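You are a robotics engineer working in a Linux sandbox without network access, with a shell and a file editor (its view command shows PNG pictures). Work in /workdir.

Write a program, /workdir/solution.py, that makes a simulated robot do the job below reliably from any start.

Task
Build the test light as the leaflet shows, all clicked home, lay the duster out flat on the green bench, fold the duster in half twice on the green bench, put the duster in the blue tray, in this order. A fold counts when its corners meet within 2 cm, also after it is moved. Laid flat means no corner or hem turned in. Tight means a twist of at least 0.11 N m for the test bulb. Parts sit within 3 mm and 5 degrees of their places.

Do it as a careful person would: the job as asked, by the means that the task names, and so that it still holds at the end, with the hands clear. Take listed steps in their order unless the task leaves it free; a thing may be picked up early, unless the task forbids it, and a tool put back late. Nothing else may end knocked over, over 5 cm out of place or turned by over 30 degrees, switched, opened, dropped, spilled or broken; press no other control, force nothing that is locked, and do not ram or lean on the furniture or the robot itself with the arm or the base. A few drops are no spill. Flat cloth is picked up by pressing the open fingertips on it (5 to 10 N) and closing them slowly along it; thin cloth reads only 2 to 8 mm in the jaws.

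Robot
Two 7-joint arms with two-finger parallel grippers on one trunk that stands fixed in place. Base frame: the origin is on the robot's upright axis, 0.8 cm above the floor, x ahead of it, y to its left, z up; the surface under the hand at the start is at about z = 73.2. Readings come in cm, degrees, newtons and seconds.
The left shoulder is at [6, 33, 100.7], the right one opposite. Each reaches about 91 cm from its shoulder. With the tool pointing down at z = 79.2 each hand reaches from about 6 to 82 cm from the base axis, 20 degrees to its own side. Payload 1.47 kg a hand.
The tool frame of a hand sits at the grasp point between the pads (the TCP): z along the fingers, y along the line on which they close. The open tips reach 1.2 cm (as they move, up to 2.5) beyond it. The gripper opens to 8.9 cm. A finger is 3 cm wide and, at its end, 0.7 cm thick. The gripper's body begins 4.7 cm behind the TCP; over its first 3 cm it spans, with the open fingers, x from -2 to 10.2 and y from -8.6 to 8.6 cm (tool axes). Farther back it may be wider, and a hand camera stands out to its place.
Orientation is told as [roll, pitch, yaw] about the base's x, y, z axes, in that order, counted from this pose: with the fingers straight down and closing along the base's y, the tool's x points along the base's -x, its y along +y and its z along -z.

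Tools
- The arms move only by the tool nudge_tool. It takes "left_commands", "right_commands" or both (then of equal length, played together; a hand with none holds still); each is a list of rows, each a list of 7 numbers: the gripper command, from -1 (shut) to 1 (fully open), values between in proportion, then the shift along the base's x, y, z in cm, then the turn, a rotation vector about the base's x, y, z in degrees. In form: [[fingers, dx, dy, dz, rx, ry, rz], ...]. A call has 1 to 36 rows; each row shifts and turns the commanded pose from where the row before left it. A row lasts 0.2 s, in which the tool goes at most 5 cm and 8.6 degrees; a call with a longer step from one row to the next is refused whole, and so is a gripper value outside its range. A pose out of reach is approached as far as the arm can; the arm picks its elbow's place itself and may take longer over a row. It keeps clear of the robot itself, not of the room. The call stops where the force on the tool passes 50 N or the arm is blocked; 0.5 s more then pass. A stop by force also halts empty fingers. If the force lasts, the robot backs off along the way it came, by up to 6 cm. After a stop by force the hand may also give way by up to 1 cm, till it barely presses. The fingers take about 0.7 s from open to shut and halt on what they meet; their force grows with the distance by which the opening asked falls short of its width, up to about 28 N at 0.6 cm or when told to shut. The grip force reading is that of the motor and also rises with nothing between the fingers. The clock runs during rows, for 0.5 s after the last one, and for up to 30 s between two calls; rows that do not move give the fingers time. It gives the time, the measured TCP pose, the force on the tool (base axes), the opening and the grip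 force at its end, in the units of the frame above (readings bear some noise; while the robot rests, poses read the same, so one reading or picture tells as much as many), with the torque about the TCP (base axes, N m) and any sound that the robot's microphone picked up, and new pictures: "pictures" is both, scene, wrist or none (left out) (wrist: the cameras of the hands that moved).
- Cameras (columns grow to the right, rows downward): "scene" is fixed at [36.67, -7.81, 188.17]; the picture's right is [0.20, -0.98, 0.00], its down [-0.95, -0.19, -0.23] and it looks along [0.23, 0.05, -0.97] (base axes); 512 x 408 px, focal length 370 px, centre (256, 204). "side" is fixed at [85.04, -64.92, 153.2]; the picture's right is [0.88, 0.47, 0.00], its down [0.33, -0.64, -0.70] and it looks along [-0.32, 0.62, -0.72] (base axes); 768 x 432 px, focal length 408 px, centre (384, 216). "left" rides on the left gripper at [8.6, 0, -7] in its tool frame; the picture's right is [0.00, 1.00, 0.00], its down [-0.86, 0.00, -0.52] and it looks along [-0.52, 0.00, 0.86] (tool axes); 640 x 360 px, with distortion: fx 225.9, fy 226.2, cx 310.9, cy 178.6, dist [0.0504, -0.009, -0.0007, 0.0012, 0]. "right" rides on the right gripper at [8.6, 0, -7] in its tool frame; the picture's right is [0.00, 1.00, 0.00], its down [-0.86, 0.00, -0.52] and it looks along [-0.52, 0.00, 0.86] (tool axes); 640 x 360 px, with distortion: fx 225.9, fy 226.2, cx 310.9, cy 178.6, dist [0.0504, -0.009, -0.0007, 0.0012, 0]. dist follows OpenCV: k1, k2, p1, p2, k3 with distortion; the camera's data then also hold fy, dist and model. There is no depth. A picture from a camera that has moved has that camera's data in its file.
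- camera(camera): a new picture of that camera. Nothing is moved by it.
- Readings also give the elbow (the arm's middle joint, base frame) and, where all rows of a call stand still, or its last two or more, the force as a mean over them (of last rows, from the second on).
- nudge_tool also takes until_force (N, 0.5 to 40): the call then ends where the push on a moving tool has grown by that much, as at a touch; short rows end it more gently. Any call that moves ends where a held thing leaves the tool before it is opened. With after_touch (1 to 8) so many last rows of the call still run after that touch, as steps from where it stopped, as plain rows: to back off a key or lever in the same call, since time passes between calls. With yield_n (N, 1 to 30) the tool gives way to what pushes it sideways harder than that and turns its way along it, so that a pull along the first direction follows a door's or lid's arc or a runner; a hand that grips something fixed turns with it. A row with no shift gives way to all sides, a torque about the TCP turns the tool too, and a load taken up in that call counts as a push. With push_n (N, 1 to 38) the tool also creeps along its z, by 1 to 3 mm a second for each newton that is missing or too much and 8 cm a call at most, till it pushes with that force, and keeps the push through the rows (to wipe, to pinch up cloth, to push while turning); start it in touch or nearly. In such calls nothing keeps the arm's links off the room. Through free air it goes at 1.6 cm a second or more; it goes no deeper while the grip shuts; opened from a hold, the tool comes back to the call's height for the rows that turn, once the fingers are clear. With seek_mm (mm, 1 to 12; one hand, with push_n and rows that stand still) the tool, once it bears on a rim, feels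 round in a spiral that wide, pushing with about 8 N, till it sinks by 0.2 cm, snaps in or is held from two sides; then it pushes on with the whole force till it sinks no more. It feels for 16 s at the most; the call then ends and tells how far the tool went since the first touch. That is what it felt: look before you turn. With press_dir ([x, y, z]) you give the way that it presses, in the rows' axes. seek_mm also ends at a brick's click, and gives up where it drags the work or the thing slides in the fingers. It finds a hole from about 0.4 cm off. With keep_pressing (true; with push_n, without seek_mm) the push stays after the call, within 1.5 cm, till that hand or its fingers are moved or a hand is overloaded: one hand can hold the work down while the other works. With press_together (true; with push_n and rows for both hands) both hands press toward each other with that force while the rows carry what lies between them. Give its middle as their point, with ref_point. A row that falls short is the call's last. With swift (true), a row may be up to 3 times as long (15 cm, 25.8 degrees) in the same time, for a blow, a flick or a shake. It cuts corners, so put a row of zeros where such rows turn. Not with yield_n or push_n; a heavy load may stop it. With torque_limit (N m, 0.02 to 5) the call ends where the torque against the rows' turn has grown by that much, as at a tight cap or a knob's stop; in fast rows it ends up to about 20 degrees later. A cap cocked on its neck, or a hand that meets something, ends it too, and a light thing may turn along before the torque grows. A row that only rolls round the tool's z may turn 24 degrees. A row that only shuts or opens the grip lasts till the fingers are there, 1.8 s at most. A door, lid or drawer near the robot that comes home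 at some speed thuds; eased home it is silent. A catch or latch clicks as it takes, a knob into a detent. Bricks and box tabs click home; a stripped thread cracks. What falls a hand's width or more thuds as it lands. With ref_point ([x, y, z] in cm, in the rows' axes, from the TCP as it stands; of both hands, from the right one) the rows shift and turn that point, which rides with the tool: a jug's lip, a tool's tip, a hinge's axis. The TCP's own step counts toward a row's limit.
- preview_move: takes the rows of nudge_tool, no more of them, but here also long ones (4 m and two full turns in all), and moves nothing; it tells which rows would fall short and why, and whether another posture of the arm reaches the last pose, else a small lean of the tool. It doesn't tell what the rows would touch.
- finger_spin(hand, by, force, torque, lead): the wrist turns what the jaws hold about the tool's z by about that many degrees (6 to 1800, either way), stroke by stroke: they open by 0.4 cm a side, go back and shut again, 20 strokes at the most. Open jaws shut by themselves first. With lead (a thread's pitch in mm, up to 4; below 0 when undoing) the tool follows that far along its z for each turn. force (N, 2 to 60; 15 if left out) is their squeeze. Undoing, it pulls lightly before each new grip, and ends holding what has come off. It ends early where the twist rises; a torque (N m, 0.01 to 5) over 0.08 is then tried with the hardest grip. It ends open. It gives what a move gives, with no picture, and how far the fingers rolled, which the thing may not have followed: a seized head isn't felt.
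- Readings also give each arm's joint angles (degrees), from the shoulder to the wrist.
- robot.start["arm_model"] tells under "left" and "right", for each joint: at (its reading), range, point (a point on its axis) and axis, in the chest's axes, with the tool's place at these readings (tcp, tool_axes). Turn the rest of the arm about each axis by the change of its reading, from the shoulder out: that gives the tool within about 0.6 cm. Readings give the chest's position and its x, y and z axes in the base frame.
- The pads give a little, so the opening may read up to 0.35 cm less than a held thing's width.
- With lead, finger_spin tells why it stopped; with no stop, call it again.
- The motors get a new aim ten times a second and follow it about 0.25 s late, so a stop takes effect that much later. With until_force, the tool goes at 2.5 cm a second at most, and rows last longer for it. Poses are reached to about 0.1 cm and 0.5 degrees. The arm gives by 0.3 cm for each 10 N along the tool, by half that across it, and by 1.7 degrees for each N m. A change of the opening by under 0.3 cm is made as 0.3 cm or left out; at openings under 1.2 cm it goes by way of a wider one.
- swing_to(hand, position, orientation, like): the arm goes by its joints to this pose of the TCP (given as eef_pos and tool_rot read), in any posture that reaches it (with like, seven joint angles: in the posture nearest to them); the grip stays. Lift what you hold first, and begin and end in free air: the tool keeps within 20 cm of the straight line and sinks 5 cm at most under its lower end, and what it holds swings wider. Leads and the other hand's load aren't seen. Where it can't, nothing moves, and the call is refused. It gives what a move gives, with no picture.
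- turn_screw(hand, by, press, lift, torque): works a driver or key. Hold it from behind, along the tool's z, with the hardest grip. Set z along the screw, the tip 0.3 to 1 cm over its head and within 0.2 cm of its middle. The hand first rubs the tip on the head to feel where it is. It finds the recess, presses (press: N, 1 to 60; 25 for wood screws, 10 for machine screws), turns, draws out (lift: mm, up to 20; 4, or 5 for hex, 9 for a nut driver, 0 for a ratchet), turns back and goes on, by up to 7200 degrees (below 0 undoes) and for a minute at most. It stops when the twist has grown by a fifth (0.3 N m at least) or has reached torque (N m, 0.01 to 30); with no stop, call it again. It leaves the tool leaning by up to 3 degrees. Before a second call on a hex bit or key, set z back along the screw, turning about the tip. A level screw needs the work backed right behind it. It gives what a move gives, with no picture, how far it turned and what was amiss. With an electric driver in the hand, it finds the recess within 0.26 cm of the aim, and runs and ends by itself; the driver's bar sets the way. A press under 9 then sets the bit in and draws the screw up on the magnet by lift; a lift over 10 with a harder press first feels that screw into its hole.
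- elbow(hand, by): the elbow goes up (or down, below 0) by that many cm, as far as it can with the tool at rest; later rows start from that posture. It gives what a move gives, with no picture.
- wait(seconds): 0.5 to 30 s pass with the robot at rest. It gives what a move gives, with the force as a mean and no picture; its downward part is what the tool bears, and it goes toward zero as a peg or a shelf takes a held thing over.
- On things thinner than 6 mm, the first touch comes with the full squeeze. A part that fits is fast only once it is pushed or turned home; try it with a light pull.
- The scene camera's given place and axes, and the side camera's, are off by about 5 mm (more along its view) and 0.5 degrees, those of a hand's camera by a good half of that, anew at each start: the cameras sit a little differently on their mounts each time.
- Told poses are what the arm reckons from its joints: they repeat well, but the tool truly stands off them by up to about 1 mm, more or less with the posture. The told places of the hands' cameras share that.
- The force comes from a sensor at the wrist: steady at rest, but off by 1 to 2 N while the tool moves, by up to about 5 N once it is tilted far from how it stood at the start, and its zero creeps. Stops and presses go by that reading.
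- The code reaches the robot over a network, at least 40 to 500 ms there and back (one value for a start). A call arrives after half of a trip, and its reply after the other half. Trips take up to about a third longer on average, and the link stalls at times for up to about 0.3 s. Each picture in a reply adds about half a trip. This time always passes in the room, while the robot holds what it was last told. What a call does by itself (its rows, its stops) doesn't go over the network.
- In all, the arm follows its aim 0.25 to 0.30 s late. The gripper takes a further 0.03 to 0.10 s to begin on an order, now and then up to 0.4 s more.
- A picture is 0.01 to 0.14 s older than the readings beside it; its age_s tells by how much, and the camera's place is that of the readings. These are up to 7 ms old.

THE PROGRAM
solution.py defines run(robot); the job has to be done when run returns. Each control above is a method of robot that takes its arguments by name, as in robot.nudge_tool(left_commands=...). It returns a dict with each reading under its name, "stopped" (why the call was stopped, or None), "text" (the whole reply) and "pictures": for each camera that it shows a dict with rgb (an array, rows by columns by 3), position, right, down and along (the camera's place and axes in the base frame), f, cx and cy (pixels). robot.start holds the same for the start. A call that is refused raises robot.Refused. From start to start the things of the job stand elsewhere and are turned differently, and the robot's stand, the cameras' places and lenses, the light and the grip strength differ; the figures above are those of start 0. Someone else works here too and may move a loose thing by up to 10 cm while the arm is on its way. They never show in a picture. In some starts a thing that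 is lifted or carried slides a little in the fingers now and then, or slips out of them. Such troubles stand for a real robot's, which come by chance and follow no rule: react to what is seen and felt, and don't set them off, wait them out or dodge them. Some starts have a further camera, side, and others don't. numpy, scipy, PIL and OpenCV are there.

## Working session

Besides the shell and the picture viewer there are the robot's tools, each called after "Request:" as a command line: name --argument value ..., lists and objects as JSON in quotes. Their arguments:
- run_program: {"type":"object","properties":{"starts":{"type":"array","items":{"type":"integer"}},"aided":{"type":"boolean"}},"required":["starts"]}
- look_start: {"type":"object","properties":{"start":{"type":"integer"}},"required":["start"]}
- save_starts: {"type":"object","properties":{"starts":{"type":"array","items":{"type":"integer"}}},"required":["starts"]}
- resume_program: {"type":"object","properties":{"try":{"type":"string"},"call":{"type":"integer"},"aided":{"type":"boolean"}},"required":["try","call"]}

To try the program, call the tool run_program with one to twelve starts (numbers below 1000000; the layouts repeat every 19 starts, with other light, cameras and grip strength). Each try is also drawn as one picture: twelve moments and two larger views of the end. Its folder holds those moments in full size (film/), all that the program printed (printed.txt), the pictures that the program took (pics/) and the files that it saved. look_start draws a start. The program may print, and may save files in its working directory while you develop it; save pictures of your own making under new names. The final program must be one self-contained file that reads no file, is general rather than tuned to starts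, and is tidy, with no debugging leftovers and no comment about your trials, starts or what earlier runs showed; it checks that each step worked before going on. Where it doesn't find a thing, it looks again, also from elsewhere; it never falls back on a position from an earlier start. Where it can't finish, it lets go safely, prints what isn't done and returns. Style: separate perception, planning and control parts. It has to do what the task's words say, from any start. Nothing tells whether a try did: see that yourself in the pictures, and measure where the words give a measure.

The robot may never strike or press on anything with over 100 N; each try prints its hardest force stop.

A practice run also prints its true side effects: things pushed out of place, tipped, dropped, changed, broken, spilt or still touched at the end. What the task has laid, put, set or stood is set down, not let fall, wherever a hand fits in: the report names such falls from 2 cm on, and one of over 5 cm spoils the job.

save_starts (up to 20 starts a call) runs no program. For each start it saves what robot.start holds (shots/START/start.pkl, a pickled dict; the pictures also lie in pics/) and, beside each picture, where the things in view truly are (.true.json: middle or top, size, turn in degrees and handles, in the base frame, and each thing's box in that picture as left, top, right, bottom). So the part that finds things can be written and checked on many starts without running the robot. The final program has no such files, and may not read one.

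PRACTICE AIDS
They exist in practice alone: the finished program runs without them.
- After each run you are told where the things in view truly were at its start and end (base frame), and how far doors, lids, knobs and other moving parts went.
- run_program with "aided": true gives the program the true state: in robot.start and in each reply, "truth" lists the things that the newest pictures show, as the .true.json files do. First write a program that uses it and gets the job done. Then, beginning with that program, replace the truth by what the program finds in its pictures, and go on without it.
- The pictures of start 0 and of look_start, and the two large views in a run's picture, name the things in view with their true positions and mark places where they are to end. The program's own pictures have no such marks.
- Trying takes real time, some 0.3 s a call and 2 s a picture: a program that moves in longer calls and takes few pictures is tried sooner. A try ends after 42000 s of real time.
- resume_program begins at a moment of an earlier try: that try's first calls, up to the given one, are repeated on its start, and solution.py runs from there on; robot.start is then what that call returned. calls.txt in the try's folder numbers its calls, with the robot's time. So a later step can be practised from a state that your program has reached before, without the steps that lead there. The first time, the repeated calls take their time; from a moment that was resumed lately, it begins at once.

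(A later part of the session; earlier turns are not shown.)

```bash
cd /workdir && cat src/40_arm.py src/45_space.py src/30_cloth.py; cat f1.sh dev/fold1.py
```

```text
# ======================================================================================
# Planning
# ======================================================================================


class Arm:
    """Kinematics of one arm in the base frame, for many postures at once."""

    def __init__(self, start, side):
        model, chest = start["arm_model"][side], np.array(start["chest position"])
        self.zero = np.array(model["at"])
        self.low, self.high = np.array(model["range"]).T
        self.points, self.axes = np.array(model["point"]) + chest, unit(model["axis"])
        self.tool = pose_of(np.array(model["tcp"]) + chest, turn(turn_vector(np.array(model["tool_axes"]).T)))
        self.shoulder = self.points[0]

    def chain(self, joints):
        """Tool poses, joint places and joint axes for postures of shape (n, 7)."""
        motion = np.broadcast_to(np.eye(4), (len(joints), 4, 4))
        places, axes = [], []
        for point, axis, angle in zip(self.points, self.axes, (joints - self.zero).T):
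            places.append(motion[:, :3, :3] @ point + motion[:, :3, 3])
            axes.append(motion[:, :3, :3] @ axis)
            rotation = turn(angle[:, None] * axis)
            motion = motion @ pose_of(point - rotation @ point, rotation)
        return motion @ self.tool, np.stack(places, 1), np.stack(axes, 1)

    def refine(self, joints, poses, rounds, ease=np.ones(7)):
        """Moves the postures toward the tool poses, and tells which get there with room to spare."""
        for _ in range(rounds):
            tool, places, axes = self.chain(joints)
            twist = np.radians(turn_vector(poses[:, :3, :3] @ np.swapaxes(tool[:, :3, :3], 1, 2)))
            error = np.concatenate([(poses[:, :3, 3] - tool[:, :3, 3]) / 30, twist], 1)
            rates = np.concatenate([np.cross(axes, tool[:, None, :3, 3] - places) / 30, axes], 2) * ease[:, None]
            normal = rates @ np.swapaxes(rates, 1, 2) + 1e-3 * np.eye(7)
            step = ease * np.degrees(np.linalg.solve(normal, rates @ error[..., None])[..., 0])
            joints = joints + step * np.minimum(1, 20 / (np.abs(step).max(1, keepdims=True) + 1e-9))
        inside = np.all((joints > self.low + 3) & (joints < self.high - 3), 1)
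        return joints, inside & (length(error) < 2e-3) & (joints[:, 3] > 24) & (joints[:, 3] < 177)

    def solve(self, poses):
        """Elbow-up postures for tool poses (n, 4, 4), and which of them are reached."""
        joints = np.tile([0.0, 15, 0, 105, 0, 60, 0], (len(poses), 1))
        wrist = poses[:, :3, 3] - 24 * poses[:, :3, 2]
        joints[:, 0] = bearing(wrist - self.shoulder) * np.sign(self.axes[0, 2])
        tool, _, axes = self.chain(joints)
        roll = np.swapaxes(tool[:, :3, :3], 1, 2) @ poses[:, :3, :3]
        sense = np.sign(np.sum(axes[:, 6] * tool[:, :3, 2], 1))
        joints[:, 6] = sense * np.degrees(np.arctan2(roll[:, 1, 0] - roll[:, 0, 1], roll[:, 0, 0] + roll[:, 1, 1]))
        return self.refine(joints, poses, 16, np.array([1, 1, 0.5, 1, 1, 1, 1]))

    def follow(self, joints, poses):
        """The postures that the arm passes from `joints` along the poses, or None if it can't follow them."""
        postures = [np.array([joints], float)]
        for pose in poses:
            posture, reached = self.refine(postures[-1], pose[None], 4)
            if not reached[0]:
                return None
            postures.append(posture)
        return np.concatenate(postures)


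class Space:
    """The obstacles on the bench and the wall beside it, and ways for a hand among them."""

    def __init__(self, points, wall):
        self.points, self.wall = points.astype(np.float32), wall
        self.tree = cKDTree(points)

    def clearance(self, poses, opening, load=None):
        """Distance of the gripper and its load (points in the tool frame) from the obstacles, up to 3 cm."""
        boxes = gripper_boxes(opening).astype(np.float32)
        middles, halves = boxes.mean(1)[:, None], np.diff(boxes, axis=1) / 2
        bulk = np.concatenate([box(*corners) * [1, side, 1] for corners in boxes[2:] for side in (1, -1)])
        gaps = []
        for pose in poses:
            outline = apply(pose, bulk)
            gap = min(3.0, 3 * outline[:, 2].min(), self.wall - 1 - outline[:, 1].max())
            local = (self.points - pose[:3, 3].astype(np.float32)) @ pose[:3, :3].astype(np.float32)
            local[:, 1] = np.abs(local[:, 1])
            local = local[(local[:, 2] < 5.5) & (local[:, 1] < 11.5) & (np.abs(local[:, 0] - 3) < 12)]
            beyond = np.abs(local - middles) - halves
            gap = (length(np.maximum(beyond, 0)) + np.minimum(beyond.max(-1), 0)).min(initial=gap)
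            if load is not None:
                carried = apply(pose, load)
                gap = min(gap, carried[:, 2].min(), self.tree.query(carried, distance_upper_bound=3)[0].min())
            gaps.append(gap)
        return np.array(gaps)

    def elbow_room(self, hand, joints):
        """How far the arm's middle joints keep from the wall."""
        return self.wall - apply(inverse(hand.frame), hand.arm.chain(joints)[1][:, 2:6])[..., 1].max(1)

    def strain(self, hand, poses):
        """A cost for holding each pose: it grows near the arm's limits and is infinite beyond them."""
        joints, reached = hand.arm.solve(hand.frame @ np.asarray(poses))
        spare = np.minimum(joints - hand.arm.low, hand.arm.high - joints)
        spare[:, 3] = np.minimum(joints[:, 3] - 33, 181 - joints[:, 3])
        cost = np.sum(np.maximum(30 - spare, 0) ** 2, 1) / 300
        return np.where(reached & (spare[:, 3] > 6) & (self.elbow_room(hand, joints) > 12.5), cost, np.inf)

    def cheapest(self, options, costs, opening, margin, roomy, lowest):
        """Index and cost of the cheapest option (a list of poses) that is clear of everything; a narrow gap costs more."""
        choice = None
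        for index in np.argsort(costs):
            if costs[index] < lowest:
                gap = self.clearance(options[index], opening).min()
                cost = costs[index] + 3 * max(roomy - gap, 0)
                if gap >= margin and cost < lowest:
                    choice, lowest = index, cost
        return choice, lowest

    def best(self, hand, options, costs, opening, margin, roomy=1.0, lowest=np.inf):
        """Index and cost of the cheapest option that the hand reaches clear of everything."""
        options, costs = np.asarray(options), np.asarray(costs, float)
        order, choice = np.argsort(costs), None
        for first in range(0, len(order), 40):
            batch = order[first:first + 40]
            batch = batch[costs[batch] < lowest]
            if not len(batch):
                break
            strains = self.strain(hand, options[batch].reshape(-1, 4, 4)).reshape(len(batch), -1).max(1)
            index, lowest = self.cheapest(options[batch], costs[batch] + strains, opening, margin, roomy, lowest)
            choice = choice if index is None else batch[index]
        return choice, lowest

    def passable(self, hand, postures, opening, margin, load=None):
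        """Whether the hand keeps clear of the obstacles, and the elbow of the wall, in all the postures."""
        if postures is None:
            return False
        room, poses = self.elbow_room(hand, postures), inverse(hand.frame) @ hand.arm.chain(postures)[0]
        return room.min() > min(12, room[0] - 0.3) and self.clearance(poses, opening, load).min() >= margin

    def ways_up(self, hand, pose, joints, opening, load):
        """Poses in free air that the hand gets to from `pose` in a straight line, each with its usual posture."""
        margin = min(1.0, self.clearance([pose], opening, load)[0] - 0.25)
        inward, ways = at_height(-heading(hand.outward(pose[:3, 3])), 0), []
        slants = [0 * inward, 0.3 * inward, -0.3 * inward, (0, -0.4, 0), 0.8 * inward]
        for rise in [0] + [level - pose[2, 3] for level in (9, 12, 15, 19, 23, 28) if level > pose[2, 3] + 1]:
            tops = np.array([shifted(pose, rise * (UP + slant)) for slant in slants])
            for top in tops[self.clearance(tops, opening, load) > 2]:
                postures = hand.arm.follow(joints, hand.frame @ np.array(hand.way(pose, top, 1.5)))
                if self.passable(hand, postures, opening, margin, load):
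                    ways.append((top, postures[-1]))
                    break
        return ways

    def can_swing(self, hand, start, end, load):
        """Whether the way by the joints is clear between two stops, each a pose with its posture."""
        count = int(np.abs(start[1] - end[1]).max() / 7 + length((start[0] - end[0])[:3, 3]) / 3) + 2
        return self.passable(hand, np.linspace(start[1], end[1], count), hand.opening, 2, load)

    def detours(self, hand, goal):
        """Stops in the free air nearer to the shoulder, halfway round to the goal."""
        outwards = np.array([hand.outward(pose[:3, 3]) for pose in (hand.aim, goal)])
        roll = wrap([azimuth_and_lean(pose)[0] for pose in (hand.aim, goal)] - outwards).mean()
        poses = np.array([pose_of(at_height(hand.shoulder[:2] + heading(outward) * reach, 22), attitude(outward + roll))
                          for reach in (48, 40) for outward in (outwards.mean(), *outwards)])
        return [(pose, posture) for pose, posture, reached in zip(poses, *hand.arm.solve(hand.frame @ poses)) if reached]

    def route(self, hand, goal, opening, load, direct):
        """The stops of the lowest clear way to the goal: straight up to the first, swings to the others, and down."""
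        usual, final = hand.arm.solve(hand.frame @ np.array([hand.aim, goal]))[0]
        ups = (self.ways_up(hand, hand.aim, hand.read("joint angles"), hand.opening, load)
               or self.ways_up(hand, hand.aim, usual, hand.opening, load))
        downs = self.ways_up(hand, goal, final, opening, load)
        for stops in sorted(itertools.product(ups, downs), key=lambda stops: sum(pose[2, 3] for pose, _ in stops)):
            if direct and self.can_swing(hand, *stops, load):
                return stops
        for detour in self.detours(hand, goal):
            up, down = (next((end for end in ends if self.can_swing(hand, end, detour, load)), None) for ends in (ups, downs))
            if up and down:
                return up, detour, down
        raise Mishap("there is no clear way for the hand")

    def parking(self, hand):
        """A pose in which the hand is out of the other one's way."""
        poses = np.array([pose_of(at_height(hand.shoulder[:2] + heading(angle) * reach, 25), attitude(angle))
                          for angle in range(-45, 46, 5) for reach in (38, 45)])
        costs = np.abs(poses[:, 1, 3] - (50 if hand.side == "left" else -42)) / 5 + np.maximum(poses[:, 0, 3] + 12, 0) / 8
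        choice, _ = self.best(hand, poses[:, None], costs, FULL_OPENING, 2.5)
        if choice is None:
            raise Mishap("there is no room to park the hand")
        return poses[choice]

    def hides(self, eyes, target):
        """Whether an obstacle stands between each eye and the target."""
        lines = target + unit(eyes - target)[:, None] * np.arange(1.5, 14, 0.5)[:, None]
        return self.tree.query(lines, distance_upper_bound=1)[0].min(1) < 0.9

    def viewpoint(self, hand, points, distance, direction=UP, roll=None):
        """A tool pose from which the camera sees the points, from about that distance and direction."""
        target = np.mean(points, 0)
        outward, camera = hand.outward(target), hand.camera_model()
        unhidden = cv2.erode(camera.unhidden, np.ones((15, 15), np.uint8))
        sights = unit([(x, y, 1) for x in (0, -0.4, 0.4) for y in (-0.2, -0.42, 0.03)]) @ hand.mount[:3, :3].T
        present = wrap(azimuth_and_lean(hand.aim)[0] - outward)
        poses, costs = [], []
        for azimuth in range(-140, 141, 20):
            side, away = heading(outward + azimuth), heading(outward)
            turning = abs(azimuth - present) / 150 if roll is None else abs(azimuth - roll) / 25
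            for lean, sight, far in itertools.product((0 * side, 18 * side, 35 * side, -15 * side, 20 * away, 38 * away),
                                                      sights, (1, 1.25)):
                rotation = attitude(outward + azimuth, lean)
                ray = rotation @ sight
                poses.append(pose_of(target - ray * distance * far - rotation @ hand.mount[:3, 3], rotation))
                costs.append(turning + length(lean) / 70 + 12 * length(ray + unit(direction)) ** 2 + 5 * (far - 1)
                             + abs(sight[1]))
        poses, costs = np.array(poses), np.array(costs)
        seen = camera.sample(unhidden, (np.asarray(points) - poses[:, None, :3, 3]) @ poses[:, :3, :3]).mean(1)
        costs += 3 * self.hides((poses @ hand.mount)[:, :3, 3], target) + 40 * (1 - seen)
        costs[poses[:, 2, 3] < 6] = np.inf
        choice, _ = self.best(hand, poses[:, None], costs, FULL_OPENING, 1.5)
        if choice is None:
            raise Mishap("the hand's camera can't be brought there")
        return poses[choice]


class Outline:
    """The outline of the duster or the tray, seen from above."""

    CELL = 0.125

    def __init__(self, places, patch, seen):
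        contour = max(cv2.findContours(patch.astype(np.uint8), cv2.RETR_EXTERNAL, cv2.CHAIN_APPROX_NONE)[0], key=len)[:, 0]
        disc = (length(grid((-2.5, -2.5), (2.5, 2.5), self.CELL)) <= 2.5).astype(np.float32)
        edge = contour[:, 1], contour[:, 0]
        self.points, self.middle, self.area = places[edge], places[patch].mean(0), patch.sum() * self.CELL ** 2
        self.hidden = self.points[~ndimage.binary_erosion(seen, iterations=4, border_value=1)[edge]]
        sums = cv2.filter2D(at_height(places, 1) * patch[..., None], -1, disc / disc.sum())[edge]
        self.sharpness = 1 - 2 * sums[:, 2]
        self.inward = unit(sums[:, :2] / sums[:, 2:] - self.points)
        self.yaw = cv2.minAreaRect(self.points.astype(np.float32))[2]

    @classmethod
    def find(cls, views, colour, height, low, high):
        """The largest patch of that colour within the rectangle, or None."""
        places = grid(low, high, cls.CELL)
        points = at_height(places, height)
        own = sum(view.sample(view.colours[colour], points) for view in views)
        seen = sum(view.sample(view.unhidden, points) for view in views)
        patches, count = ndimage.label(ndimage.binary_opening(own > 0.5 * seen))
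        sizes = np.bincount(patches.ravel())[1:] * cls.CELL ** 2
        if not count or sizes.max() < 40:
            return None
        return cls(places, ndimage.binary_fill_holes(patches == np.argmax(sizes) + 1), seen > 0.5)

    def axes(self, direction=(1, 0)):
        """The direction of the sides that is nearest to the given one, and the one to the left of it."""
        yaw = self.yaw + 90 * np.round((bearing(direction) - self.yaw) / 90)
        return heading(np.array([yaw, yaw + 90]))

    def corners(self, direction=(1, 0)):
        """The corners as seen along that direction, indexed [behind or ahead, left or right]."""
        diagonals = np.array([[(-1, 1), (-1, -1)], [(1, 1), (1, -1)]]) @ self.axes(direction)
        return self.points[np.argmax(diagonals @ self.points.T, -1)]

    def corner_near(self, place, direction):
        """The corner within 9 cm of the place that points in that direction, or None."""
        near = self.points[length(self.points - place) < 9]
        return near[np.argmax(near @ direction)] if len(near) else None

    def spans(self, direction=(1, 0)):
        """Where the outline begins and ends along that direction, from its middle, in six lanes from left to right."""
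        along, across = self.axes(direction) @ (self.points - self.middle).T
        lanes = np.linspace(across.max() - 2.2, across.min() + 2.2, 6)
        return np.array([np.percentile(along[np.abs(across - lane) < 0.5], (25, 75)) for lane in lanes])

    def ends(self, direction=(1, 0)):
        """The middles of the side behind and of the side ahead."""
        return self.middle + np.outer(np.median(self.spans(direction), 0), self.axes(direction)[0])

    def is_seen_in(self, view, colour, height):
        """Whether the view shows the outline where it was."""
        inside, outside = (at_height(self.points + self.inward * depth, height) for depth in (0.7, -0.9))
        wrong = view.sample(view.colours["green"], inside) + view.sample(view.colours[colour], outside)
        return wrong.sum() < 0.25 * view.sample(view.unhidden, inside).sum() + 1


def is_flat(duster):
    """Whether the duster has its full size everywhere and four sharp corners."""
    if duster.area < 0.945 * DUSTER_SIDE ** 2:
        return False
    widths = np.diff([duster.spans(axis) for axis in duster.axes()])
    sharpness = [duster.sharpness[length(duster.points - corner) < 0.6].max() for corner in duster.corners().reshape(4, 2)]
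    return widths.min() > 0.955 * DUSTER_SIDE and min(sharpness) > 0.33


def is_folded(duster, folds):
    """Whether the duster has the shape that the folds give it; each is the direction in which its crease lies."""
    if not folds:
        return is_flat(duster)
    sizes = np.array([DUSTER_SIDE / 2, DUSTER_SIDE / len(folds)])
    if abs(duster.area / sizes.prod() - 1) > 0.2:
        return False
    excess = np.diff([duster.spans(axis) for axis in duster.axes(folds[0])])[..., 0] - sizes[:, None]
    return excess.min() > -2 and excess.max() < 2


./build.sh; (python dev/fold1.py 0 1 2 3 4 5 6 7 8 > /tmp/a.txt & python dev/fold1.py 9 10 11 12 13 14 15 16 17 18 > /tmp/b.txt; wait); cat /tmp/a.txt /tmp/b.txt
import sys; sys.path.insert(0,'dev'); from fold0 import *
def ds(c): return '---' if not c else ' '.join('%s%s%.0f/%d/%d/%d>%d'%(s.hand.side[0],'+-'[s.facing<0],abs(s.shift),s.roll,s.lean,s.last_lean,round(np.degrees(np.arctan2(p[:2,2]@c.along,-p[2,2])))) for s,p in zip(c.scoops,c.landing[-2]))+' %.0f,%.0f w%.0f c%.0f'%(*c.hem,bearing(c.along),c.cost)
def real(k):
    C,S=setup(k); F=sorted(glob.glob('runs/12[03]_start%d/c*.state'%k))
    if F:
        d=pickle.load(open(F[-1],'rb')); S.low,S.high,S.clutter,S.tray=d['low'],d['high'],d['clutter'],d['tray']
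    return C,S
if __name__=='__main__':
  for k in map(int,sys.argv[1:]):
    C,S=real(k); t=time.time(); P=FoldPlanner(S,C.hands); o=[ds(P.first_fold(27.4))+' %.0fs'%(time.time()-t)]
    for plan,size in ((P.second_fold,27.2),(P.stow,13.6)):
        t=time.time(); p=P.scooping_place(plan,size); o.append('y%.0f %s %.0fs'%(p[1],ds(plan(p+np.outer((-size/2,size/2),BACK))),time.time()-t))
    print('%2d'%k,' | '.join(o),flush=True)
```

```bash
cd /workdir && cat > dev/why1.py <<'E'
import sys; sys.path.insert(0,'dev'); from fold1 import *
np.set_printoptions(precision=1,suppress=True,linewidth=200)
for k in map(int,sys.argv[1:]):
    C,S=real(k); P=FoldPlanner(S,C.hands); width=27.4
    limits = BOARD_SIZE[1] / 2 + width / 2 + 0.8, apply(S.tray, TRAY)[:, 1].min() - width / 2 - 0.8
    print(k,'limits',np.array(limits),'sh',C.left.shoulder,C.right.shoulder,'edge',P.edge,'wall',S.high)
    for y in np.linspace(*limits,3):
        a=width/2-CORNER_INSET
        L=list(P.scoops(C.left,y,a)); R=list(P.scoops(C.right,y,-a))
        f=lambda s:'%s%.0f/%d/%d/%d'%('+-'[s.facing<0],abs(s.shift),s.roll,s.lean,s.last_lean)
        print(' y%.1f'%y,'L',[f(s) for s in L],'R',[f(s) for s in R], 'pairs',sum(keep_apart(p) for p in itertools.product(L,R)))
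E
python dev/why1.py 1 5 12 7
```

```text
1 limits [23.5 29.9] sh [-41.   14.2  26.6] [-45.6 -51.6  26.6] edge -24.199999999999935 wall [49.5 70. ]
 y23.5 L ['+0/0/20/10', '+0/-10/20/10', '+0/10/20/10', '+0/-17/20/10', '+0/-24/15/10'] R ['+0/17/15/0', '+0/24/15/0', '-0/24/15/0'] pairs 15
 y26.7 L ['+0/0/20/10', '+0/-10/20/10', '+0/10/20/10', '+0/-17/20/10', '+0/-24/15/10'] R ['+0/24/15/0', '-0/24/15/0'] pairs 10
 y29.9 L ['+0/0/20/10', '+0/-10/20/10', '+0/10/20/10', '+0/-17/20/10', '+0/17/20/10', '-0/17/15/10', '+0/-24/15/10', '+0/24/15/10', '-0/24/15/10'] R [] pairs 0
5 limits [23.5 30.3] sh [-42.3  38.1  27.4] [-37.7 -27.7  27.4] edge -23.99999999999996 wall [48.5 68. ]
 y23.5 L ['-6/24/15/-12'] R ['+0/0/20/10', '+0/10/20/10', '+0/-10/20/10', '+0/-17/20/10', '+0/17/20/10', '+0/-24/15/10', '+0/24/15/10'] pairs 0
 y26.9 L [] R ['+0/0/20/10', '+0/10/20/10', '+0/-10/20/10', '+0/-17/20/10', '+0/17/20/10', '+0/-24/15/10', '+0/24/15/10'] pairs 0
 y30.3 L [] R ['+0/0/20/10', '+0/10/20/10', '+0/-10/20/10', '+0/-17/20/10', '+0/17/20/10', '+0/24/15/10', '+0/-24/15/10'] pairs 0
12 limits [23.5 29.9] sh [-38.2  51.1  27. ] [-50.8 -13.6  27. ] edge -24.29999999999995 wall [49.5 68. ]
 y23.5 L [] R ['+0/0/20/10', '+0/-10/20/10', '+0/10/20/10', '-0/10/15/10', '+0/-17/20/10', '+0/17/20/10', '-3/17/20/10', '+0/-24/15/10', '-3/24/15/10'] pairs 0
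 y26.7 L [] R ['+0/0/20/10', '+0/-10/20/10', '+0/10/20/10', '-0/10/15/10', '+0/-17/20/10', '+0/17/20/10', '-0/17/20/10', '+0/-24/15/10', '-0/24/15/10'] pairs 0
 y29.9 L [] R ['+0/0/20/10', '+0/10/20/10', '+0/-10/20/10', '+0/-17/20/10', '+0/17/20/10', '-0/17/20/10', '-0/10/15/10', '+0/-24/15/10', '-0/24/15/10', '+3/24/15/10'] pairs 0
7 limits [23.5 29.9] sh [-36.5  51.1  27.1] [-49.1 -13.7  27.1] edge -24.099999999999927 wall [49.5 69.5]
 y23.5 L ['-6/17/20/-12', '-0/24/15/-12'] R ['+0/0/20/10', '+0/-10/20/10', '+0/10/20/10', '+0/-17/20/10', '-0/10/15/10', '+0/17/20/10', '-3/17/20/10', '+0/-24/15/10', '-3/24/15/10'] pairs 5
 y26.7 L ['-3/24/15/-12'] R ['+0/0/20/10', '+0/-10/20/10', '+0/10/20/10', '+0/-17/20/10', '-0/17/20/10', '+0/17/20/10', '-0/10/15/10', '+0/-24/15/10', '-0/24/15/10', '+6/24/15/10'] pairs 4
 y29.9 L [] R ['+0/0/20/10', '+0/10/20/10', '+0/-10/20/10', '+0/-17/20/10', '+0/17/20/10', '-0/17/20/10', '-3/10/15/10', '+0/-24/15/10', '-0/24/15/10', '+6/24/15/10'] pairs 0
```

```bash
cd /workdir && cat > dev/why2.py <<'E'
import sys; sys.path.insert(0,'dev'); from fold1 import *
np.set_printoptions(precision=1,suppress=True,linewidth=200)
def rep(P,hand,poses,op=FULL_OPENING):
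    sp=P.spaces[hand]; j,r=hand.arm.solve(hand.frame@poses)
    print('   reach',r.astype(int),'j4',j[:,3].round(),'j7',j[:,6].round(),'\n   elb',sp.elbow_room(hand,j),'clr',sp.clearance(poses,op),'str',sp.strain(hand,poses))
a=27.4/2-CORNER_INSET
C,S=real(1); P=FoldPlanner(S,C.hands)
for s in (Scoop(C.left,a,1,0,0,20,10),Scoop(C.right,-a,1,0,17,15,0)):
    print(1,s.hand.side); rep(P,s.hand,s.taking((P.edge,23.5,0),BACK,[(7,4),(12,10)]))
for k in (5,12):
    C,S=real(k); P=FoldPlanner(S,C.hands)
    for y,s in ((23.5,Scoop(C.left,a,-1,0,24,15,-12)),(30,Scoop(C.left,a,-1,0,24,15,-12)),(23.5,Scoop(C.left,a,-1,-6,17,20,-12)),(23.5,Scoop(C.left,a,1,-6,24,15,-12)),(30,Scoop(C.left,a,1,0,-24,15,-12))):
        print(k,y,s.facing,s.shift,s.roll,s.lean); rep(P,s.hand,s.taking((P.edge,y,0),BACK,[(7,4),(12,10)]))
E
python dev/why2.py; grep -n "OVERHANG\|CORNER_INSET\|GRIP_DEPTH\|HEM_RUN\|STAND\|OTHER_ARM\|GRIPPER_SKIN" src/10_models.py; sed -n '/^def gripper_boxes/,/^$/p' src/10_models.py
```

```text
1 left
   reach [1 1 1 1 1 1 1 1 1 1] j4 [170. 165. 162. 167. 169. 169. 169. 169. 159. 148.] j7 [ -9. -35. -33. -11.  20.  19.  18.  19.  48.  53.] 
   elb [41.1 39.8 40.  41.  40.7 40.8 40.8 40.8 38.7 38.2] clr [3.  2.6 2.6 3.  3.  3.  3.  3.  3.  3. ] str [1.2 0.6 0.4 0.9 1.  1.1 1.1 1.1 0.2 0. ]
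1 right
   reach [1 1 1 1 1 1 1 1 1 1] j4 [99. 98. 96. 97. 67. 68. 68. 68. 61. 38.] j7 [ -9.  -8. -11. -12. -22. -22. -22. -22. -24. -28.] 
   elb [73.2 73.2 73.1 73.1 65.5 65.5 65.5 65.5 65.3 65.1] clr [1.  1.  2.9 2.5 1.8 1.4 1.3 1.4 3.  3. ] str [ 0.  0.  0.  0.  0.  0.  0.  0.  0. inf]
5 23.5 -1 0 24 15
   reach [0 1 1 1 1 1 1 1 1 1] j4 [179. 175. 172. 174. 167. 168. 168. 168. 160. 148.] j7 [-14.   3.   2. -10. -87. -87. -86. -86. -87. -87.] 
   elb [24.5 27.6 28.4 26.7 28.9 28.8 28.8 28.8 28.9 29. ] clr [3.  2.6 3.  3.  3.  3.  3.  3.  3.  3. ] str [inf inf 1.4 1.8 0.9 0.9 1.  0.9 0.3 0. ]
5 30 -1 0 24 15
   reach [0 0 1 0 1 1 1 1 1 1] j4 [184. 178. 173. 178. 167. 167. 168. 167. 160. 147.] j7 [-26.   2.   1. -16. -97. -97. -97. -97. -96. -96.] 
   elb [29.4 28.7 28.7 29.  26.  26.  26.  26.  25.9 25.9] clr [3.  2.9 2.  2.6 2.3 2.5 2.6 2.7 1.7 3. ] str [inf inf 1.7 inf 0.8 0.9 0.9 0.9 0.3 0. ]
5 23.5 -1 -6 17 20
   reach [0 1 1 1 1 1 1 1 1 1] j4 [178. 173. 170. 174. 167. 168. 168. 168. 160. 148.] j7 [ -3.  19.  18.   1. -87. -87. -86. -86. -87. -87.] 
   elb [22.6 27.6 28.5 25.3 28.9 28.8 28.8 28.8 28.9 29. ] clr [3.  0.9 0.9 3.  3.  3.  3.  3.  3.  3. ] str [inf 1.7 1.2 1.8 0.9 0.9 1.  0.9 0.3 0. ]
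5 23.5 1 -6 24 15
   reach [0 0 0 0 1 1 1 1 1 1] j4 [171. 169. 166. 168. 167. 168. 168. 168. 160. 148.] j7 [175. 185. 184. 176.  93.  94.  94.  94.  93.  93.] 
   elb [24.5 28.  28.9 26.6 28.9 28.8 28.8 28.8 28.9 29. ] clr [3.  2.7 3.  3.  3.  3.  3.  3.  3.  3. ] str [inf inf inf inf 0.9 0.9 1.  0.9 0.3 0. ]
5 30 1 0 -24 15
   reach [1 1 1 1 1 1 1 1 1 1] j4 [176. 174. 170. 172. 167. 167. 168. 167. 160. 147.] j7 [10. -4. -3.  8. 83. 83. 83. 83. 84. 84.] 
   elb [21.4 21.5 21.5 21.4 26.  26.  26.  26.  25.9 25.9] clr [3.  3.  1.5 1.8 2.3 2.5 2.6 2.7 1.7 3. ] str [inf 1.7 1.2 1.5 0.8 0.9 0.9 0.9 0.3 0. ]
12 23.5 -1 0 24 15
   reach [1 1 1 1 1 1 1 1 1 1] j4 [165. 164. 162. 163. 167. 168. 168. 168. 161. 149.] j7 [  3.   9.   7.   2. -65. -64. -64. -64. -66. -68.] 
   elb [11.9 15.7 16.4 13.7 12.8 12.4 12.3 12.3 12.8 13.1] clr [3. 3. 3. 3. 3. 3. 3. 3. 3. 3.] str [inf 0.6 0.4 0.5 0.8 inf inf inf 0.3 0. ]
12 30 -1 0 24 15
   reach [1 1 1 1 1 1 1 1 1 1] j4 [176. 174. 172. 173. 173. 173. 173. 173. 166. 153.] j7 [ -3.   7.   5.  -3. -74. -74. -74. -74. -75. -76.] 
   elb [ 7.6 12.3 13.6 10.4 12.8 12.5 12.3 12.3 13.1 13.7] clr [3.  2.4 1.7 2.4 2.1 2.4 2.5 2.6 1.5 3. ] str [inf inf 1.4 inf 1.6 inf inf inf 0.8 0. ]
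12 23.5 -1 -6 17 20
   reach [1 1 1 1 1 1 1 1 1 1] j4 [161. 160. 158. 159. 167. 168. 168. 168. 161. 149.] j7 [ 12.  21.  19.  12. -65. -64. -64. -64. -66. -68.] 
   elb [13.1 17.7 18.3 14.6 12.8 12.4 12.3 12.3 12.8 13.1] clr [3.  0.9 0.9 3.  3.  3.  3.  3.  3.  3. ] str [0.3 0.2 0.2 0.2 0.8 inf inf inf 0.3 0. ]
12 23.5 1 -6 24 15
   reach [0 0 0 0 1 1 1 1 1 1] j4 [154. 154. 152. 152. 167. 168. 168. 168. 161. 149.] j7 [184. 189. 187. 183. 115. 116. 116. 116. 114. 112.] 
   elb [16.1 19.2 19.7 17.4 12.8 12.4 12.3 12.3 12.8 13.1] clr [3. 3. 3. 3. 3. 3. 3. 3. 3. 3.] str [inf inf inf inf 0.8 inf inf inf 0.3 0. ]
12 30 1 0 -24 15
   reach [0 0 0 0 1 1 1 1 1 1] j4 [202. 184. 180. 190. 173. 173. 173. 173. 166. 153.] j7 [ 67.  -1.  -2.  37. 106. 106. 106. 106. 105. 104.] 
   elb [10.3 10.1 12.3  8.  12.8 12.5 12.3 12.4 13.1 13.7] clr [-0.4 -0.5  1.3  1.4  2.1  2.4  2.5  2.6  1.5  3. ] str [inf inf inf inf 1.6 inf inf inf 0.8 0. ]
16:OVERHANG = 1.7  # How far a hem juts over the bench's front edge to be scooped up.
17:CORNER_INSET = 1.3  # How far from its side the duster is held at a corner.
18:GRIP_DEPTH = 2.2  # How much of the duster a scoop takes between the fingers.
19:HEM_RUN = 3.0  # How far the hands have gone when the lower hem of the hanging duster comes to rest.
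141:STAND = skin([box((0, -14, -31), (9.7, 14, -26.7)), slab(12, 12, -26.7, 6)], 1.5)  # An arm's foot, from its shoulder.
142:OTHER_ARM = np.concatenate([STAND, skin([lathe((-16, 10.5), (14, 10.5))], 1.5)])
143:GRIPPER_SKIN = skin([box(*corners) * [1, side, 1] for corners in gripper_boxes(0) for side in (1, -1)], 1)
def gripper_boxes(opening):
    """Low and high corners of boxes round one half of the gripper; the other half is mirrored in y."""
    tip, pad = tip_reach(opening), opening / 2
    return np.array([[(-PAD_HALF_WIDTH, pad, tip - 4), (PAD_HALF_WIDTH, pad + 0.68, tip)],
                     [(-0.9, pad, tip - 4), (0.9, pad + 1.25, tip - 0.85)],
                     [(-1.4, pad, tip - 5.2), (1.4, pad + 2.4, tip - 3.9)],
                     [(-1.3, 0.6 * pad, -8.5), (1.3, min(pad + 4.9, 8.6), tip - 5.2)],
                     [(-3.4, -1, -26), (3.4, 5.1, -4.3)],
                     [(-6, -1, -26), (5, 3.5, -7.4)],
                     [(5, -1, -12), (11.8, 1.9, -6)]])
```

```bash
cd /workdir && cat > /tmp/e.py <<'E'
import sys; sys.path.insert(0,'dev'); from ed import *
sub('55','''    To spare its arm, the hand may dip a `shift` to the left and with a `roll`; it undoes both before it shuts with a `last_lean`.
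''','''    To spare its arm, the hand may dip a `shift` to the left and with a `roll`. It shuts in place, with a `last_roll` and `last_lean`.
''')
sub('55','''    last_lean: float

''','''    last_lean: float
    last_roll: float

''')
sub('55','zip(leans, self.roll * is_dipping)])','zip(leans, np.where(is_dipping, self.roll, self.last_roll))])')
sub('55','[self.lean] * 4 + [self.last_lean] * 4, self.OPENINGS)','[max(self.last_lean, 0)] + [self.lean] * 3 + [self.last_lean] * 4, self.OPENINGS)')
sub('55','''        offers = [Scoop(hand, aside, *way) for way in itertools.product((1, -1), shifts, rolls, (20, 15), (10, 0, -12))]
''','''        is_far = abs(y + aside - hand.shoulder[1]) > 50
        offers = [Scoop(hand, aside, *way, way[2] * is_far) for way in itertools.product((1, -1), shifts, rolls, (20, 15), (10, 0, -12))]
''')
sub('45','''        cost = np.sum(np.maximum(30 - spare, 0) ** 2, 1) / 300
        return np.where(reached & (spare[:, 3] > 6) & (self.elbow_room(hand, joints) > 12.5), cost, np.inf)''','''        room = self.elbow_room(hand, joints)
        cost = np.sum(np.maximum(30 - spare, 0) ** 2, 1) / 300 + 8 * (room < 12.5) * (13.5 - room)
        return np.where(reached & (spare[:, 3] > 6) & (room > 11), cost, np.inf)''')
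E
python /tmp/e.py; ./build.sh; python dev/why1.py 1 5 12 | cut -c1-250; python dev/fold1.py 1 5 12
```

```text
1 limits [23.5 29.9] sh [-41.   14.2  26.6] [-45.6 -51.6  26.6] edge -24.199999999999935 wall [49.5 70. ]
 y23.5 L ['+0/0/20/10', '+0/-10/20/10', '+0/10/20/0', '+0/-17/20/10', '-0/10/15/0', '+0/-24/15/10'] R ['+0/17/15/10', '+0/24/15/10', '-0/24/15/10'] pairs 18
 y26.7 L ['+0/0/20/10', '+0/-10/20/10', '+0/10/20/10', '+0/-17/20/10', '+0/-24/15/10', '-3/10/15/0'] R ['+0/24/15/0', '-0/24/15/0'] pairs 11
 y29.9 L ['+0/0/20/10', '+0/-10/20/10', '+0/10/20/10', '+0/-17/20/10', '+0/17/20/10', '-0/17/15/10', '+0/-24/15/10', '+0/24/15/10', '-0/24/15/10', '-6/10/15/0'] R [] pairs 0
5 limits [23.5 30.3] sh [-42.3  38.1  27.4] [-37.7 -27.7  27.4] edge -23.99999999999996 wall [48.5 68. ]
 y23.5 L ['-6/17/20/-12', '-3/24/15/-12'] R ['+0/0/20/10', '+0/10/20/10', '+0/-10/20/10', '+0/-17/20/10', '+0/17/20/10', '+0/-24/15/10', '+0/24/15/10'] pairs 2
 y26.9 L ['-6/24/15/-12'] R ['+0/0/20/10', '+0/10/20/10', '+0/-10/20/10', '+0/-17/20/10', '+0/17/20/10', '+0/-24/15/10', '+0/24/15/10'] pairs 0
 y30.3 L ['+0/-24/15/-12'] R ['+0/0/20/10', '+0/10/20/10', '+0/-10/20/10', '+0/-17/20/10', '+0/17/20/10', '+0/24/15/10', '+0/-24/15/10'] pairs 7
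12 limits [23.5 29.9] sh [-38.2  51.1  27. ] [-50.8 -13.6  27. ] edge -24.29999999999995 wall [49.5 68. ]
 y23.5 L ['-6/10/20/-12', '-3/17/20/-12', '-6/0/15/-12', '-0/24/15/-12'] R ['+0/0/20/10', '+0/-10/20/10', '+0/10/20/10', '-0/10/15/10', '+0/-17/20/10', '+0/17/20/10', '-3/17/20/10', '+0/-24/15/10', '-3/24/15/10'] pairs 12
 y26.7 L ['-6/17/20/-12', '-0/24/15/-12', '-6/10/15/-12'] R ['+0/0/20/10', '+0/-10/20/10', '+0/10/20/10', '-0/10/15/10', '+0/-17/20/10', '+0/17/20/10', '-0/17/20/10', '+0/-24/15/10', '-0/24/15/10'] pairs 10
 y29.9 L ['-6/24/15/-12', '-6/17/15/-12'] R ['+0/0/20/10', '+0/10/20/10', '+0/-10/20/10', '+0/-17/20/10', '+0/17/20/10', '-0/17/20/10', '-0/10/15/10', '+0/-24/15/10', '-0/24/15/10', '+3/24/15/10'] pairs 4
 1 l+0/0/20/10>30 r+0/17/15/10>30 -13,27 w0 c7 3s | y34 l+0/0/20/10>30 3,34 w180 c1 3s | y34 l+0/0/20/10>30 -8,54 w-0 c2 2s
 5 l+0/-24/15/-12>30 r+0/0/20/10>30 -5,27 w-180 c12 1s | y20 r+0/0/20/10>24 3,20 w180 c1 5s | y14 l-0/0/20/10>18 -8,55 w-0 c5 3s
12 l-0/24/15/-12>30 r+0/10/20/10>24 -3,27 w-180 c28 7s | y20 l-0/0/20/10>30 3,20 w180 c0 4s | y14 l-0/0/20/10>12 -8,54 w-0 c8 3s
```

```bash
cd /workdir && cat dev/x1.py dev/v.py dev/w1.py dev/w2.py; cat dev/trace.py; cat lg.sh cl.sh
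```

```text
LIMIT[0]=1300
def shot(f,tag,z=8):
    L=f.cell.link; F=f.hand.frame; c=np.mean([h.pose[:3,3] for h in f.lay.hands],0)-[0,0,z]; ims=[]
    for cam in ('side','left'):
        try: p=L.robot.camera(camera=cam)['pictures'][cam]; _N[0]+=1
        except L.robot.Refused: _N[0]+=1; ims.append(np.zeros((200,200,3),np.uint8)); continue
        v=View(p,inverse(F)@View.told_pose(p)); n=140 if cam=='side' else 330
        ims.append(cv2.resize(cv2.getRectSubPix(v.rgb[...,::-1].copy(),(n,n),tuple(v.project(c)) if cam=='side' else (311,170)),(200,200),interpolation=cv2.INTER_AREA))
    cv2.imwrite('shot%03d_%s.png'%(_N[0],tag),np.hstack(ims))
class Done(Exception): pass
STOP=9
_l=Folder.look
def look(f):
    d=_l(f); G=gaps(f.hand.frame)
    if len(f.folds)>=STOP or f.folds and not is_folded(d,f.folds): raise Done
    return d
Folder.look=look
RESUME=None
def vary(k): pass
def run(robot):
    try:
        vary(start_id())
        if robot.start['clock']>1:
            c=load_state(robot,'/workdir/runs/'+RESUME[start_id()]+'.state'); f=Folder.__new__(Folder); f.cell,f.scene,f.hand=c,c.scene,c.left; f.__dict__.update(c.folder)
            f.finish()
        else: c=Workcell(Link(robot)); c.find_bench(); c.use(c.right); Folder(c).finish()
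    except Done: pass
    except Exception as e: log('EXC',repr(e),[(f.name,f.lineno) for f in traceback.extract_tb(e.__traceback__) if f.name!='g'][-6:])
QUIT=[True]
_lg=Hand.let_go
def lg(h):
    if QUIT[0]: raise Done
    _lg(h)
Hand.let_go=lg
LIMIT[0]=600; RESUME={10:'074_start10/c101'}; STOP=1
RESUME=None; LIMIT[0]=2700
_run=run
def run(robot):
    try:
        if not RESUME: return _run(robot)
        c=load_state(robot,'/workdir/runs/'+RESUME+'.state')
        if c.folder: f=Folder.__new__(Folder); f.cell,f.scene,f.hand=c,c.scene,c.left; f.__dict__.update(c.folder)
        else:
            b=Builder(c)
            for p in KIT:
                if p not in c.scene.fitted: b.fit(p)
            f=Folder(c)
        f.finish()
    except Exception as e: log('EXC',repr(e),[(f.name,f.lineno) for f in traceback.extract_tb(e.__traceback__) if f.name!='g'][-6:])
class Done(Exception): pass
_l=Folder.look
def look(f):
    d=_l(f)
    if f.folds and not is_folded(d,f.folds): raise Done
    return d
Folder.look=look
LIMIT[0]=3300
import traceback
def after(cls,name,fn):
    f=getattr(cls,name)
    def g(self,*a,**k):
        x=f(self,*a,**k)
        try: fn(self,x,*a,**k)
        except Exception as e: log('traceerr',name,repr(e))
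        return x
    setattr(cls,name,g)
def tr(p,h):
    t=TRUTH.get(TN[p])
    return '' if t is None else 'true %s t%d'%(apply(inverse(h.frame),t['centre']),t['tilt'])
def ps(p,P): return '%s t%.0f y%.0f'%(p.middle(P),tilt_of(P),bearing(-P[:3,2]) if abs(P[2,2])<.9 else bearing(P[:3,0]))
TAG=['init']
_print=print
def print(*a,**k):
    _print(*a,**k)
    if 'file' not in k: log('PRINT #%d'%_N[0],*a)
after(Hand,'view',lambda h,v:keep(v,TAG[0],frame=h.frame,side=h.side))
after(Link,'call',lambda L,r,*a,**k:heard(r) and log('   #%d'%_N[0],heard(r)))
after(Workcell,'calibrate',lambda c,x,h,a:log('cal #%d'%_N[0],h.side,(inverse(true_frame(shot_truth(start_id()%19)))@h.frame)[:3,3],(inverse(h.told_mount)@h.mount)[:3,3]))
after(Workcell,'survey',lambda c,x,h,w=False:log('survey #%d v%d'%(_N[0],_V[0]),w,[(p.name[-4:],*p.middle(P)[:2].round().astype(int).tolist()) for p,P in c.scene.poses.items() if p not in c.scene.fitted]))
after(Builder,'inspect',lambda b,x,p:log('inspect #%d v%d'%(_N[0],_V[0]),p.name[-6:],x,ps(p,b.scene.poses[p]),tr(p,b.hand)))
after(TransferPlanner,'step',lambda s,t,h:log(' plan',s.hand.side,t and '%.0f>%.0f w%.1f o%.1f grip%s to %s'%(180-tilt_of(t.start@t.grip),180-tilt_of(t.goal@t.grip),t.width,t.opening,t.grip[:3,3],t.goal[:2,3].round(1))))
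after(Builder,'take',lambda b,x,p,t:log(' took #%d'%_N[0],b.hand.opening))
_sd=Builder.set_down
def sd(b,p,place,seat):
    TAG[0]='held'; b.hand.view(); TAG[0]=p.name[-4:]; log(' over #%d v%d'%(_N[0],_V[0]),(b.hand.pose-place)[:3,3],tr(p,b.hand)); n=_N[0]; x=_sd(b,p,place,seat); log(' set',x,_N[0]-n,(b.hand.pose-place)[:3,3],b.hand.force); return x
Builder.set_down=sd
after(Builder,'latch_holder',lambda b,x,r:log(' latch #%d'%_N[0],x))
after(Builder,'press_home',lambda b,x,p:log(' pressed #%d'%_N[0],np.array(ZS[-3:])-ZS[-4]))
ZS=[]
after(Hand,'touch',lambda h,x,p,*a,**k:ZS.extend([p[2,3],h.pose[2,3]]))
after(Hand,'bear',lambda h,x,*a,**k:ZS.append(h.pose[2,3]))
TW=[]
after(Hand,'nudge',lambda h,x,*a,**k:TW.append(h.twist) if 'twist' in k else 'torque_limit' in k and log(' stroke #%d'%_N[0],x[:30]))
after(Builder,'wring',lambda b,x,*a:(log(' wring #%d'%_N[0],x,np.array(TW[-12:])),TW.clear()))
after(Hand,'bear',lambda h,x,f,*a,**k:f>100 and log('  bear #%d'%_N[0],f,h.force,h.pose[:3,3]))
def save_state(c,name,folder=None):
    pickle.dump(dict(hands=[(h.frame,h.mount,h.told_mount,h.is_calibrated,h.asked) for h in c.hands],parked=[h.side for h in c.parked],low=c.scene.low,high=c.scene.high,clutter=c.scene.clutter,poses={KIT.index(p):P for p,P in c.scene.poses.items()},fitted=[KIT.index(p) for p in c.scene.fitted],sounds=c.link.sounds,tray=c.scene.tray,folder=folder,call=_N[0]),open(name+'.state','wb')); folder or log('STATE',name,'#%d'%_N[0],'t%.0f'%c.link.reading['clock'])
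def load_state(robot,path):
    fix_start(robot); c=Workcell(Link(robot)); d=pickle.load(open(path,'rb'))
    for h,x in zip(c.hands,d['hands']): h.frame,h.mount,h.told_mount,h.is_calibrated,h.asked=x
    c.parked=[h for h in c.hands if h.side in d['parked']]; S=c.scene=Scene.__new__(Scene); S.low,S.high,S.clutter=d['low'],d['high'],d['clutter']; S.poses={KIT[i]:P for i,P in d['poses'].items()}; S.fitted=[KIT[i] for i in d['fitted']]; c.link.sounds+=d['sounds']; S.tray=d.get('tray'); c.folder=d.get('folder'); return c
after(Builder,'fit',lambda b,x,p:save_state(b.cell,p.name.split()[-1]))

def corners(F): return apply(inverse(F),TRUTH['duster']['own_corners'])
def gaps(F):
    C=corners(F); return np.sort([length(a-b) for a,b in itertools.combinations(C,2)])
_TOP=[0]; LAST=[None]
after(Hand,'view',lambda h,v:LAST.__setitem__(0,v))
def looked(f,d):
    v=LAST[0]; n=len(f.folds); half=(24,18,12)[n]; c=f.place if n==0 else d.middle; k=128/half; F=f.hand.frame
    im=v.sample(v.rgb,at_height(grid(c-half,c+half-1/k,1/k),f.level()))[::-1,::-1,::-1].copy(); C=corners(F)
    for i,p in enumerate(C): cv2.circle(im,(int((c[1]+half-p[1])*k),int((c[0]+half-p[0])*k)),2,[(0,0,255),(255,0,0),(0,0,0),(255,255,255)][i],1)
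    G=gaps(F); tag='%d #%d f%d %.2f'%(start_id(),_N[0],n,[TRUTH['duster']['lies_open'],G[1],G[-1]][n]); cv2.putText(im,tag,(3,250),0,.5,(255,255,255),1); cv2.imwrite('top%02d.png'%_TOP[0],im); _TOP[0]+=1
    more=''
    if n: A=d.axes(f.folds[0]); more='%s %s %s'%(np.diff(d.spans(A[0]))[[0,-1],0].round(1),np.diff(d.spans(A[1]))[[0,-1],0].round(1),np.r_[A@(C[:,:2]-d.middle).T,C.T[2:]].round(1).tolist())
    log('look',tag,'v%d'%_V[0],int(is_folded(d,f.folds)),'a%.2f'%(d.area/DUSTER_SIDE**2*2**n),d.middle.round(1),more,*(['oh%.1f/%.1f'%(f.scene.low[0]-d.ends()[0,0],-22.5-np.sort(C[:,0])[1])] if n and d.ends()[0,0]<-22 else []))
    save_state(f.cell,'c%d'%_N[0],{k:v for k,v in f.__dict__.items() if k not in('cell','scene','hand','lay')})
after(Folder,'look',looked)
after(Folder,'__init__',lambda f,x,c:log('folder #%d'%_N[0],f.place,f.scene.tray[:2,3],f.scene.low,f.scene.high))

def after_static(cls,name,fn):
    f=getattr(cls,name)
    def g(*a,**k):
        x=f(*a,**k)
        try: fn(x,*a,**k)
        except Exception as e: log('traceerr',name,repr(e))
        return x
    setattr(cls,name,staticmethod(g))
def near(h,n=1):
    C=corners(h.frame); p=apply(h.pose,[0,0,2.45]); return C[np.argsort(length(C-p))[:n]]
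def slid(t,x,st):
    if len(t.hands)>1: log('  at edge #%d'%_N[0],*[near(h)[0].round(1) for h in t.hands],t.hands[0].read('wrist_force'))
after(Team,'slide',slid)
def hemlog(x,t,c,w):
    C=corners(t.hands[0].frame); C=C[C[:,2]<4]; C=C[np.argsort(-C[:,1])]
    log('  hem #%d'%_N[0],c.hem.round(),x.round(1).tolist(),'true',(C-at_height(c.hem,0)).round(1).tolist(),*([apply(inverse(h.pose),near(h)[0]).round(1) for h in t.hands] if w>20 else []))
after_static(Folder,'find_hem',hemlog)
def glided(t,x,P,W,step):
    h=t.hands[0]; C=corners(h.frame); p=apply(h.pose,[0,0,2.45])
    if step<1: log('  scoop #%d'%_N[0],h.side[0],*[k.opening for k in t.hands],'y%.0f'%p[1],'z',*np.sort(C[:,2])[::-1].round(1)[:(C[:,2]>1).sum()]); cv2.imwrite('shot%03d_scoop.png'%_N[0],cv2.resize(h.view().rgb[60:360,110:510,::-1],(267,200),interpolation=cv2.INTER_AREA))
after(Team,'glide',glided)
def ds(c): return ' '.join('%s%s%.0f/%d/%d/%d>%d'%(s.hand.side[0],'+-'[s.facing<0],s.shift,s.roll,s.lean,s.last_lean,round(np.degrees(np.arctan2(p[:2,2]@c.along,-p[2,2])))) for s,p in zip(c.scoops,c.landing[-2]))+' w%.0f c%.0f'%(bearing(c.along),c.cost)
after_static(Folder,'take_hem',lambda x,t,c:log('  plan',ds(c)))
after(Link,'call',lambda L,r,n,**k:n=='nudge_tool' and 'short' in r['text'] and log('   #%d'%_N[0],'SHORT',extra(r)[:300]))
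for d in /workdir/runs/$1*; do cut -c6-${3:-170} $d/log.txt | sed "s/  */ /g; s/[][,'()]//g" | tail -${2:-14}; done
#!/bin/bash
# cloth log digest: cl.sh RUN [pattern]
for d in /workdir/runs/$1*; do echo "== $(basename $d) $(grep ' f0 ' $d/log.txt | awk '{printf "%s ",substr($6,3)} END {print $4}')"; sed -n '/ look /,$p; /pinch #/,$p' $d/log.txt | uniq | grep -v ' f0 ' | grep -E "${2:-.}" | cut -c6-175 | sed "s/  */ /g; s/[][,'()]//g"; done
```

```bash
cd /workdir && echo "LIMIT[0]=600; RESUME={10:'074_start10/c101'}; STOP=9" > dev/v.py && ./build.sh dev/trace.py dev/x1.py dev/v.py && echo ok
```

```text
ok
```

Request:
resume_program --try "074_start10" --call 101 --aided true

```text
start 10: the program ran to its end; ended at 397 s after 95 calls; force stops 0; side effects: none; picture: runs/125_start10/film.png
truly, at the start (base frame, cm): skirt ring middle [42.9, -14.4, 73.9], turned -165.0 degrees; bulb holder middle [73.3, -5.7, 75.0], turned 55.0 degrees; test bulb middle [46.6, 0.5, 75.0], turned 160.0 degrees; switch module middle [69.5, -13.2, 74.2], turned 115.0 degrees; fuse bridge middle [62.4, 3.1, 73.7], turned 36.0 degrees; pilot neon middle [49.5, -9.0, 73.7], turned 156.0 degrees; probe terminal middle [60.5, -23.7, 73.7], turned 92.0 degrees; duster middle [54.9, 20.9, 74.7], its own corners [[49.1, 29.4, 73.1], [50.1, 19.6, 73.2], [55.7, 14.1, 75.4], [60.2, 25.5, 73.1]], 30% lying open; green bench top [65.2, -29.4, 73.0], turned -98.0 degrees; blue tray top [61.2, 45.5, 73.4], turned -98.0 degrees; solder reel middle [50.1, -39.3, 77.4], turned -98.0 degrees; folded beige shorts middle [46.5, -41.3, 75.4], turned -97.0 degrees; folded beige shorts middle [44.5, -42.5, 73.8], turned -100.0 degrees; leaflet middle [89.4, -8.0, 86.3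], turned -93.0 degrees; red tape middle [42.4, -46.7, 77.2], turned -98.0 degrees; dish middle [67.5, -47.9, 74.1], turned -98.0 degrees
truly, at the end (base frame, cm): skirt ring middle [42.9, -14.4, 73.9], turned -165.0 degrees; bulb holder middle [73.3, -5.7, 75.0], turned 55.0 degrees; test bulb middle [47.5, -0.3, 75.0], turned -90.0 degrees; switch module middle [69.5, -13.2, 74.2], turned 115.0 degrees; fuse bridge middle [63.0, 1.5, 73.7], turned 1.0 degrees; pilot neon middle [49.5, -9.0, 73.7], turned 156.0 degrees; probe terminal middle [60.5, -23.7, 73.7], turned 92.0 degrees; duster middle [62.1, 45.7, 74.0], its own corners [[55.3, 39.7, 74.4], [55.4, 39.7, 74.1], [54.5, 41.0, 73.7], [55.4, 40.1, 75.1]], 25% lying open; green bench top [65.2, -29.4, 73.0], turned -98.0 degrees; blue tray top [61.2, 45.5, 73.4], turned -98.0 degrees; red tape middle [42.4, -46.7, 77.2], turned -98.0 degrees; blue tray middle [61.2, 45.5, 74.4], turned -98.0 degrees; folded beige shorts middle [46.5, -41.3, 75.4], turned -97.0 degrees; solder reel middle [50.1, -39.3, 77.4], turned -98.0 degrees; folded beige shorts middle [44.5, -42.5, 73.8], turned -100.0 degrees; dish middle [67.5, -47.9, 74.1], turned -98.0 degrees
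```

```bash
cd /workdir && ls runs | tail -1; ./lg.sh 125 30 200
```

```text
125_start10
look 10 #3 f0 0.97 v1 1 a0.98 -5.7 28.5 
 at edge #11 -23.9 43.8 -0.6 -24.3 16.6 0.1  0.2 -1. 4.1
 scoop #15 l 0.16 0.16 y42 z 3.3 2.5
 plan l+-0/0/20/10>30 r+0/0/20/10>30 w0 c3
 hem #22 -13. 27. -1.2 -1.6 0.6 -1.0 true -1.5 12.1 0.1 0.3 -15.0 0.1 0.7 0. 1.4 -0.4 0. 0.6
look 10 #28 f1 0.22 v6 1 a0.99 -7.2 25.6 13.3 13.2 27.4 27.7 -6.6 -6.4 -6.5 -6.6 13.3 -13.7 -13.8 13.5 0.2 0.2 0.1 0.1
look 10 #37 f1 0.17 v7 1 a1.00 -10.1 26.1 13.4 13.3 27.5 27.8 -6.7 -6.6 -6.7 -6.6 13.5 -13.6 -13.7 13.6 -0.3 0.2 0.1 -0.4 oh1.4/1.1
 scoop #42 l 0.2 y26 z 2.0 1.7
 plan l-0/0/20/10>24 w180 c2
 hem #46  4. 26. 1.1 -0.4 -0.0 0.4 true 0.2 -6.6 0.2 0.2 -6.7 0.1
look 10 #51 f2 0.55 v11 1 a0.99 -2.6 26.1 13.9 13.2 13.6 13.4 -6.7 -6.7 -6.8 -6.8 -6.7 -6.5 -6.5 -6.3 0.6 0.2 0.1 0.6
look 10 #63 f2 1.57 v13 1 a1.02 -17.1 26.1 14. 13.5 13.6 13.5 -6.5 -6.5 -6.2 -6.6 -6.9 -6.7 -6.6 -6.5 0.6 0.1 -0.9 0.6 oh1.5/1.2
 scoop #71 l 0.31 y26 z 2.6 1.9 1.7 1.6
 plan l-0/0/20/10>24 w0 c2
look 10 #78 f2 1.89 v17 1 a0.99 -1. 55.2 13.7 13.7 13.3 13.5 -6.6 -6.5 -7.5 -6.5 -6.8 -6.7 -5.6 -6.3 1.4 1.1 0.7 2.1
```

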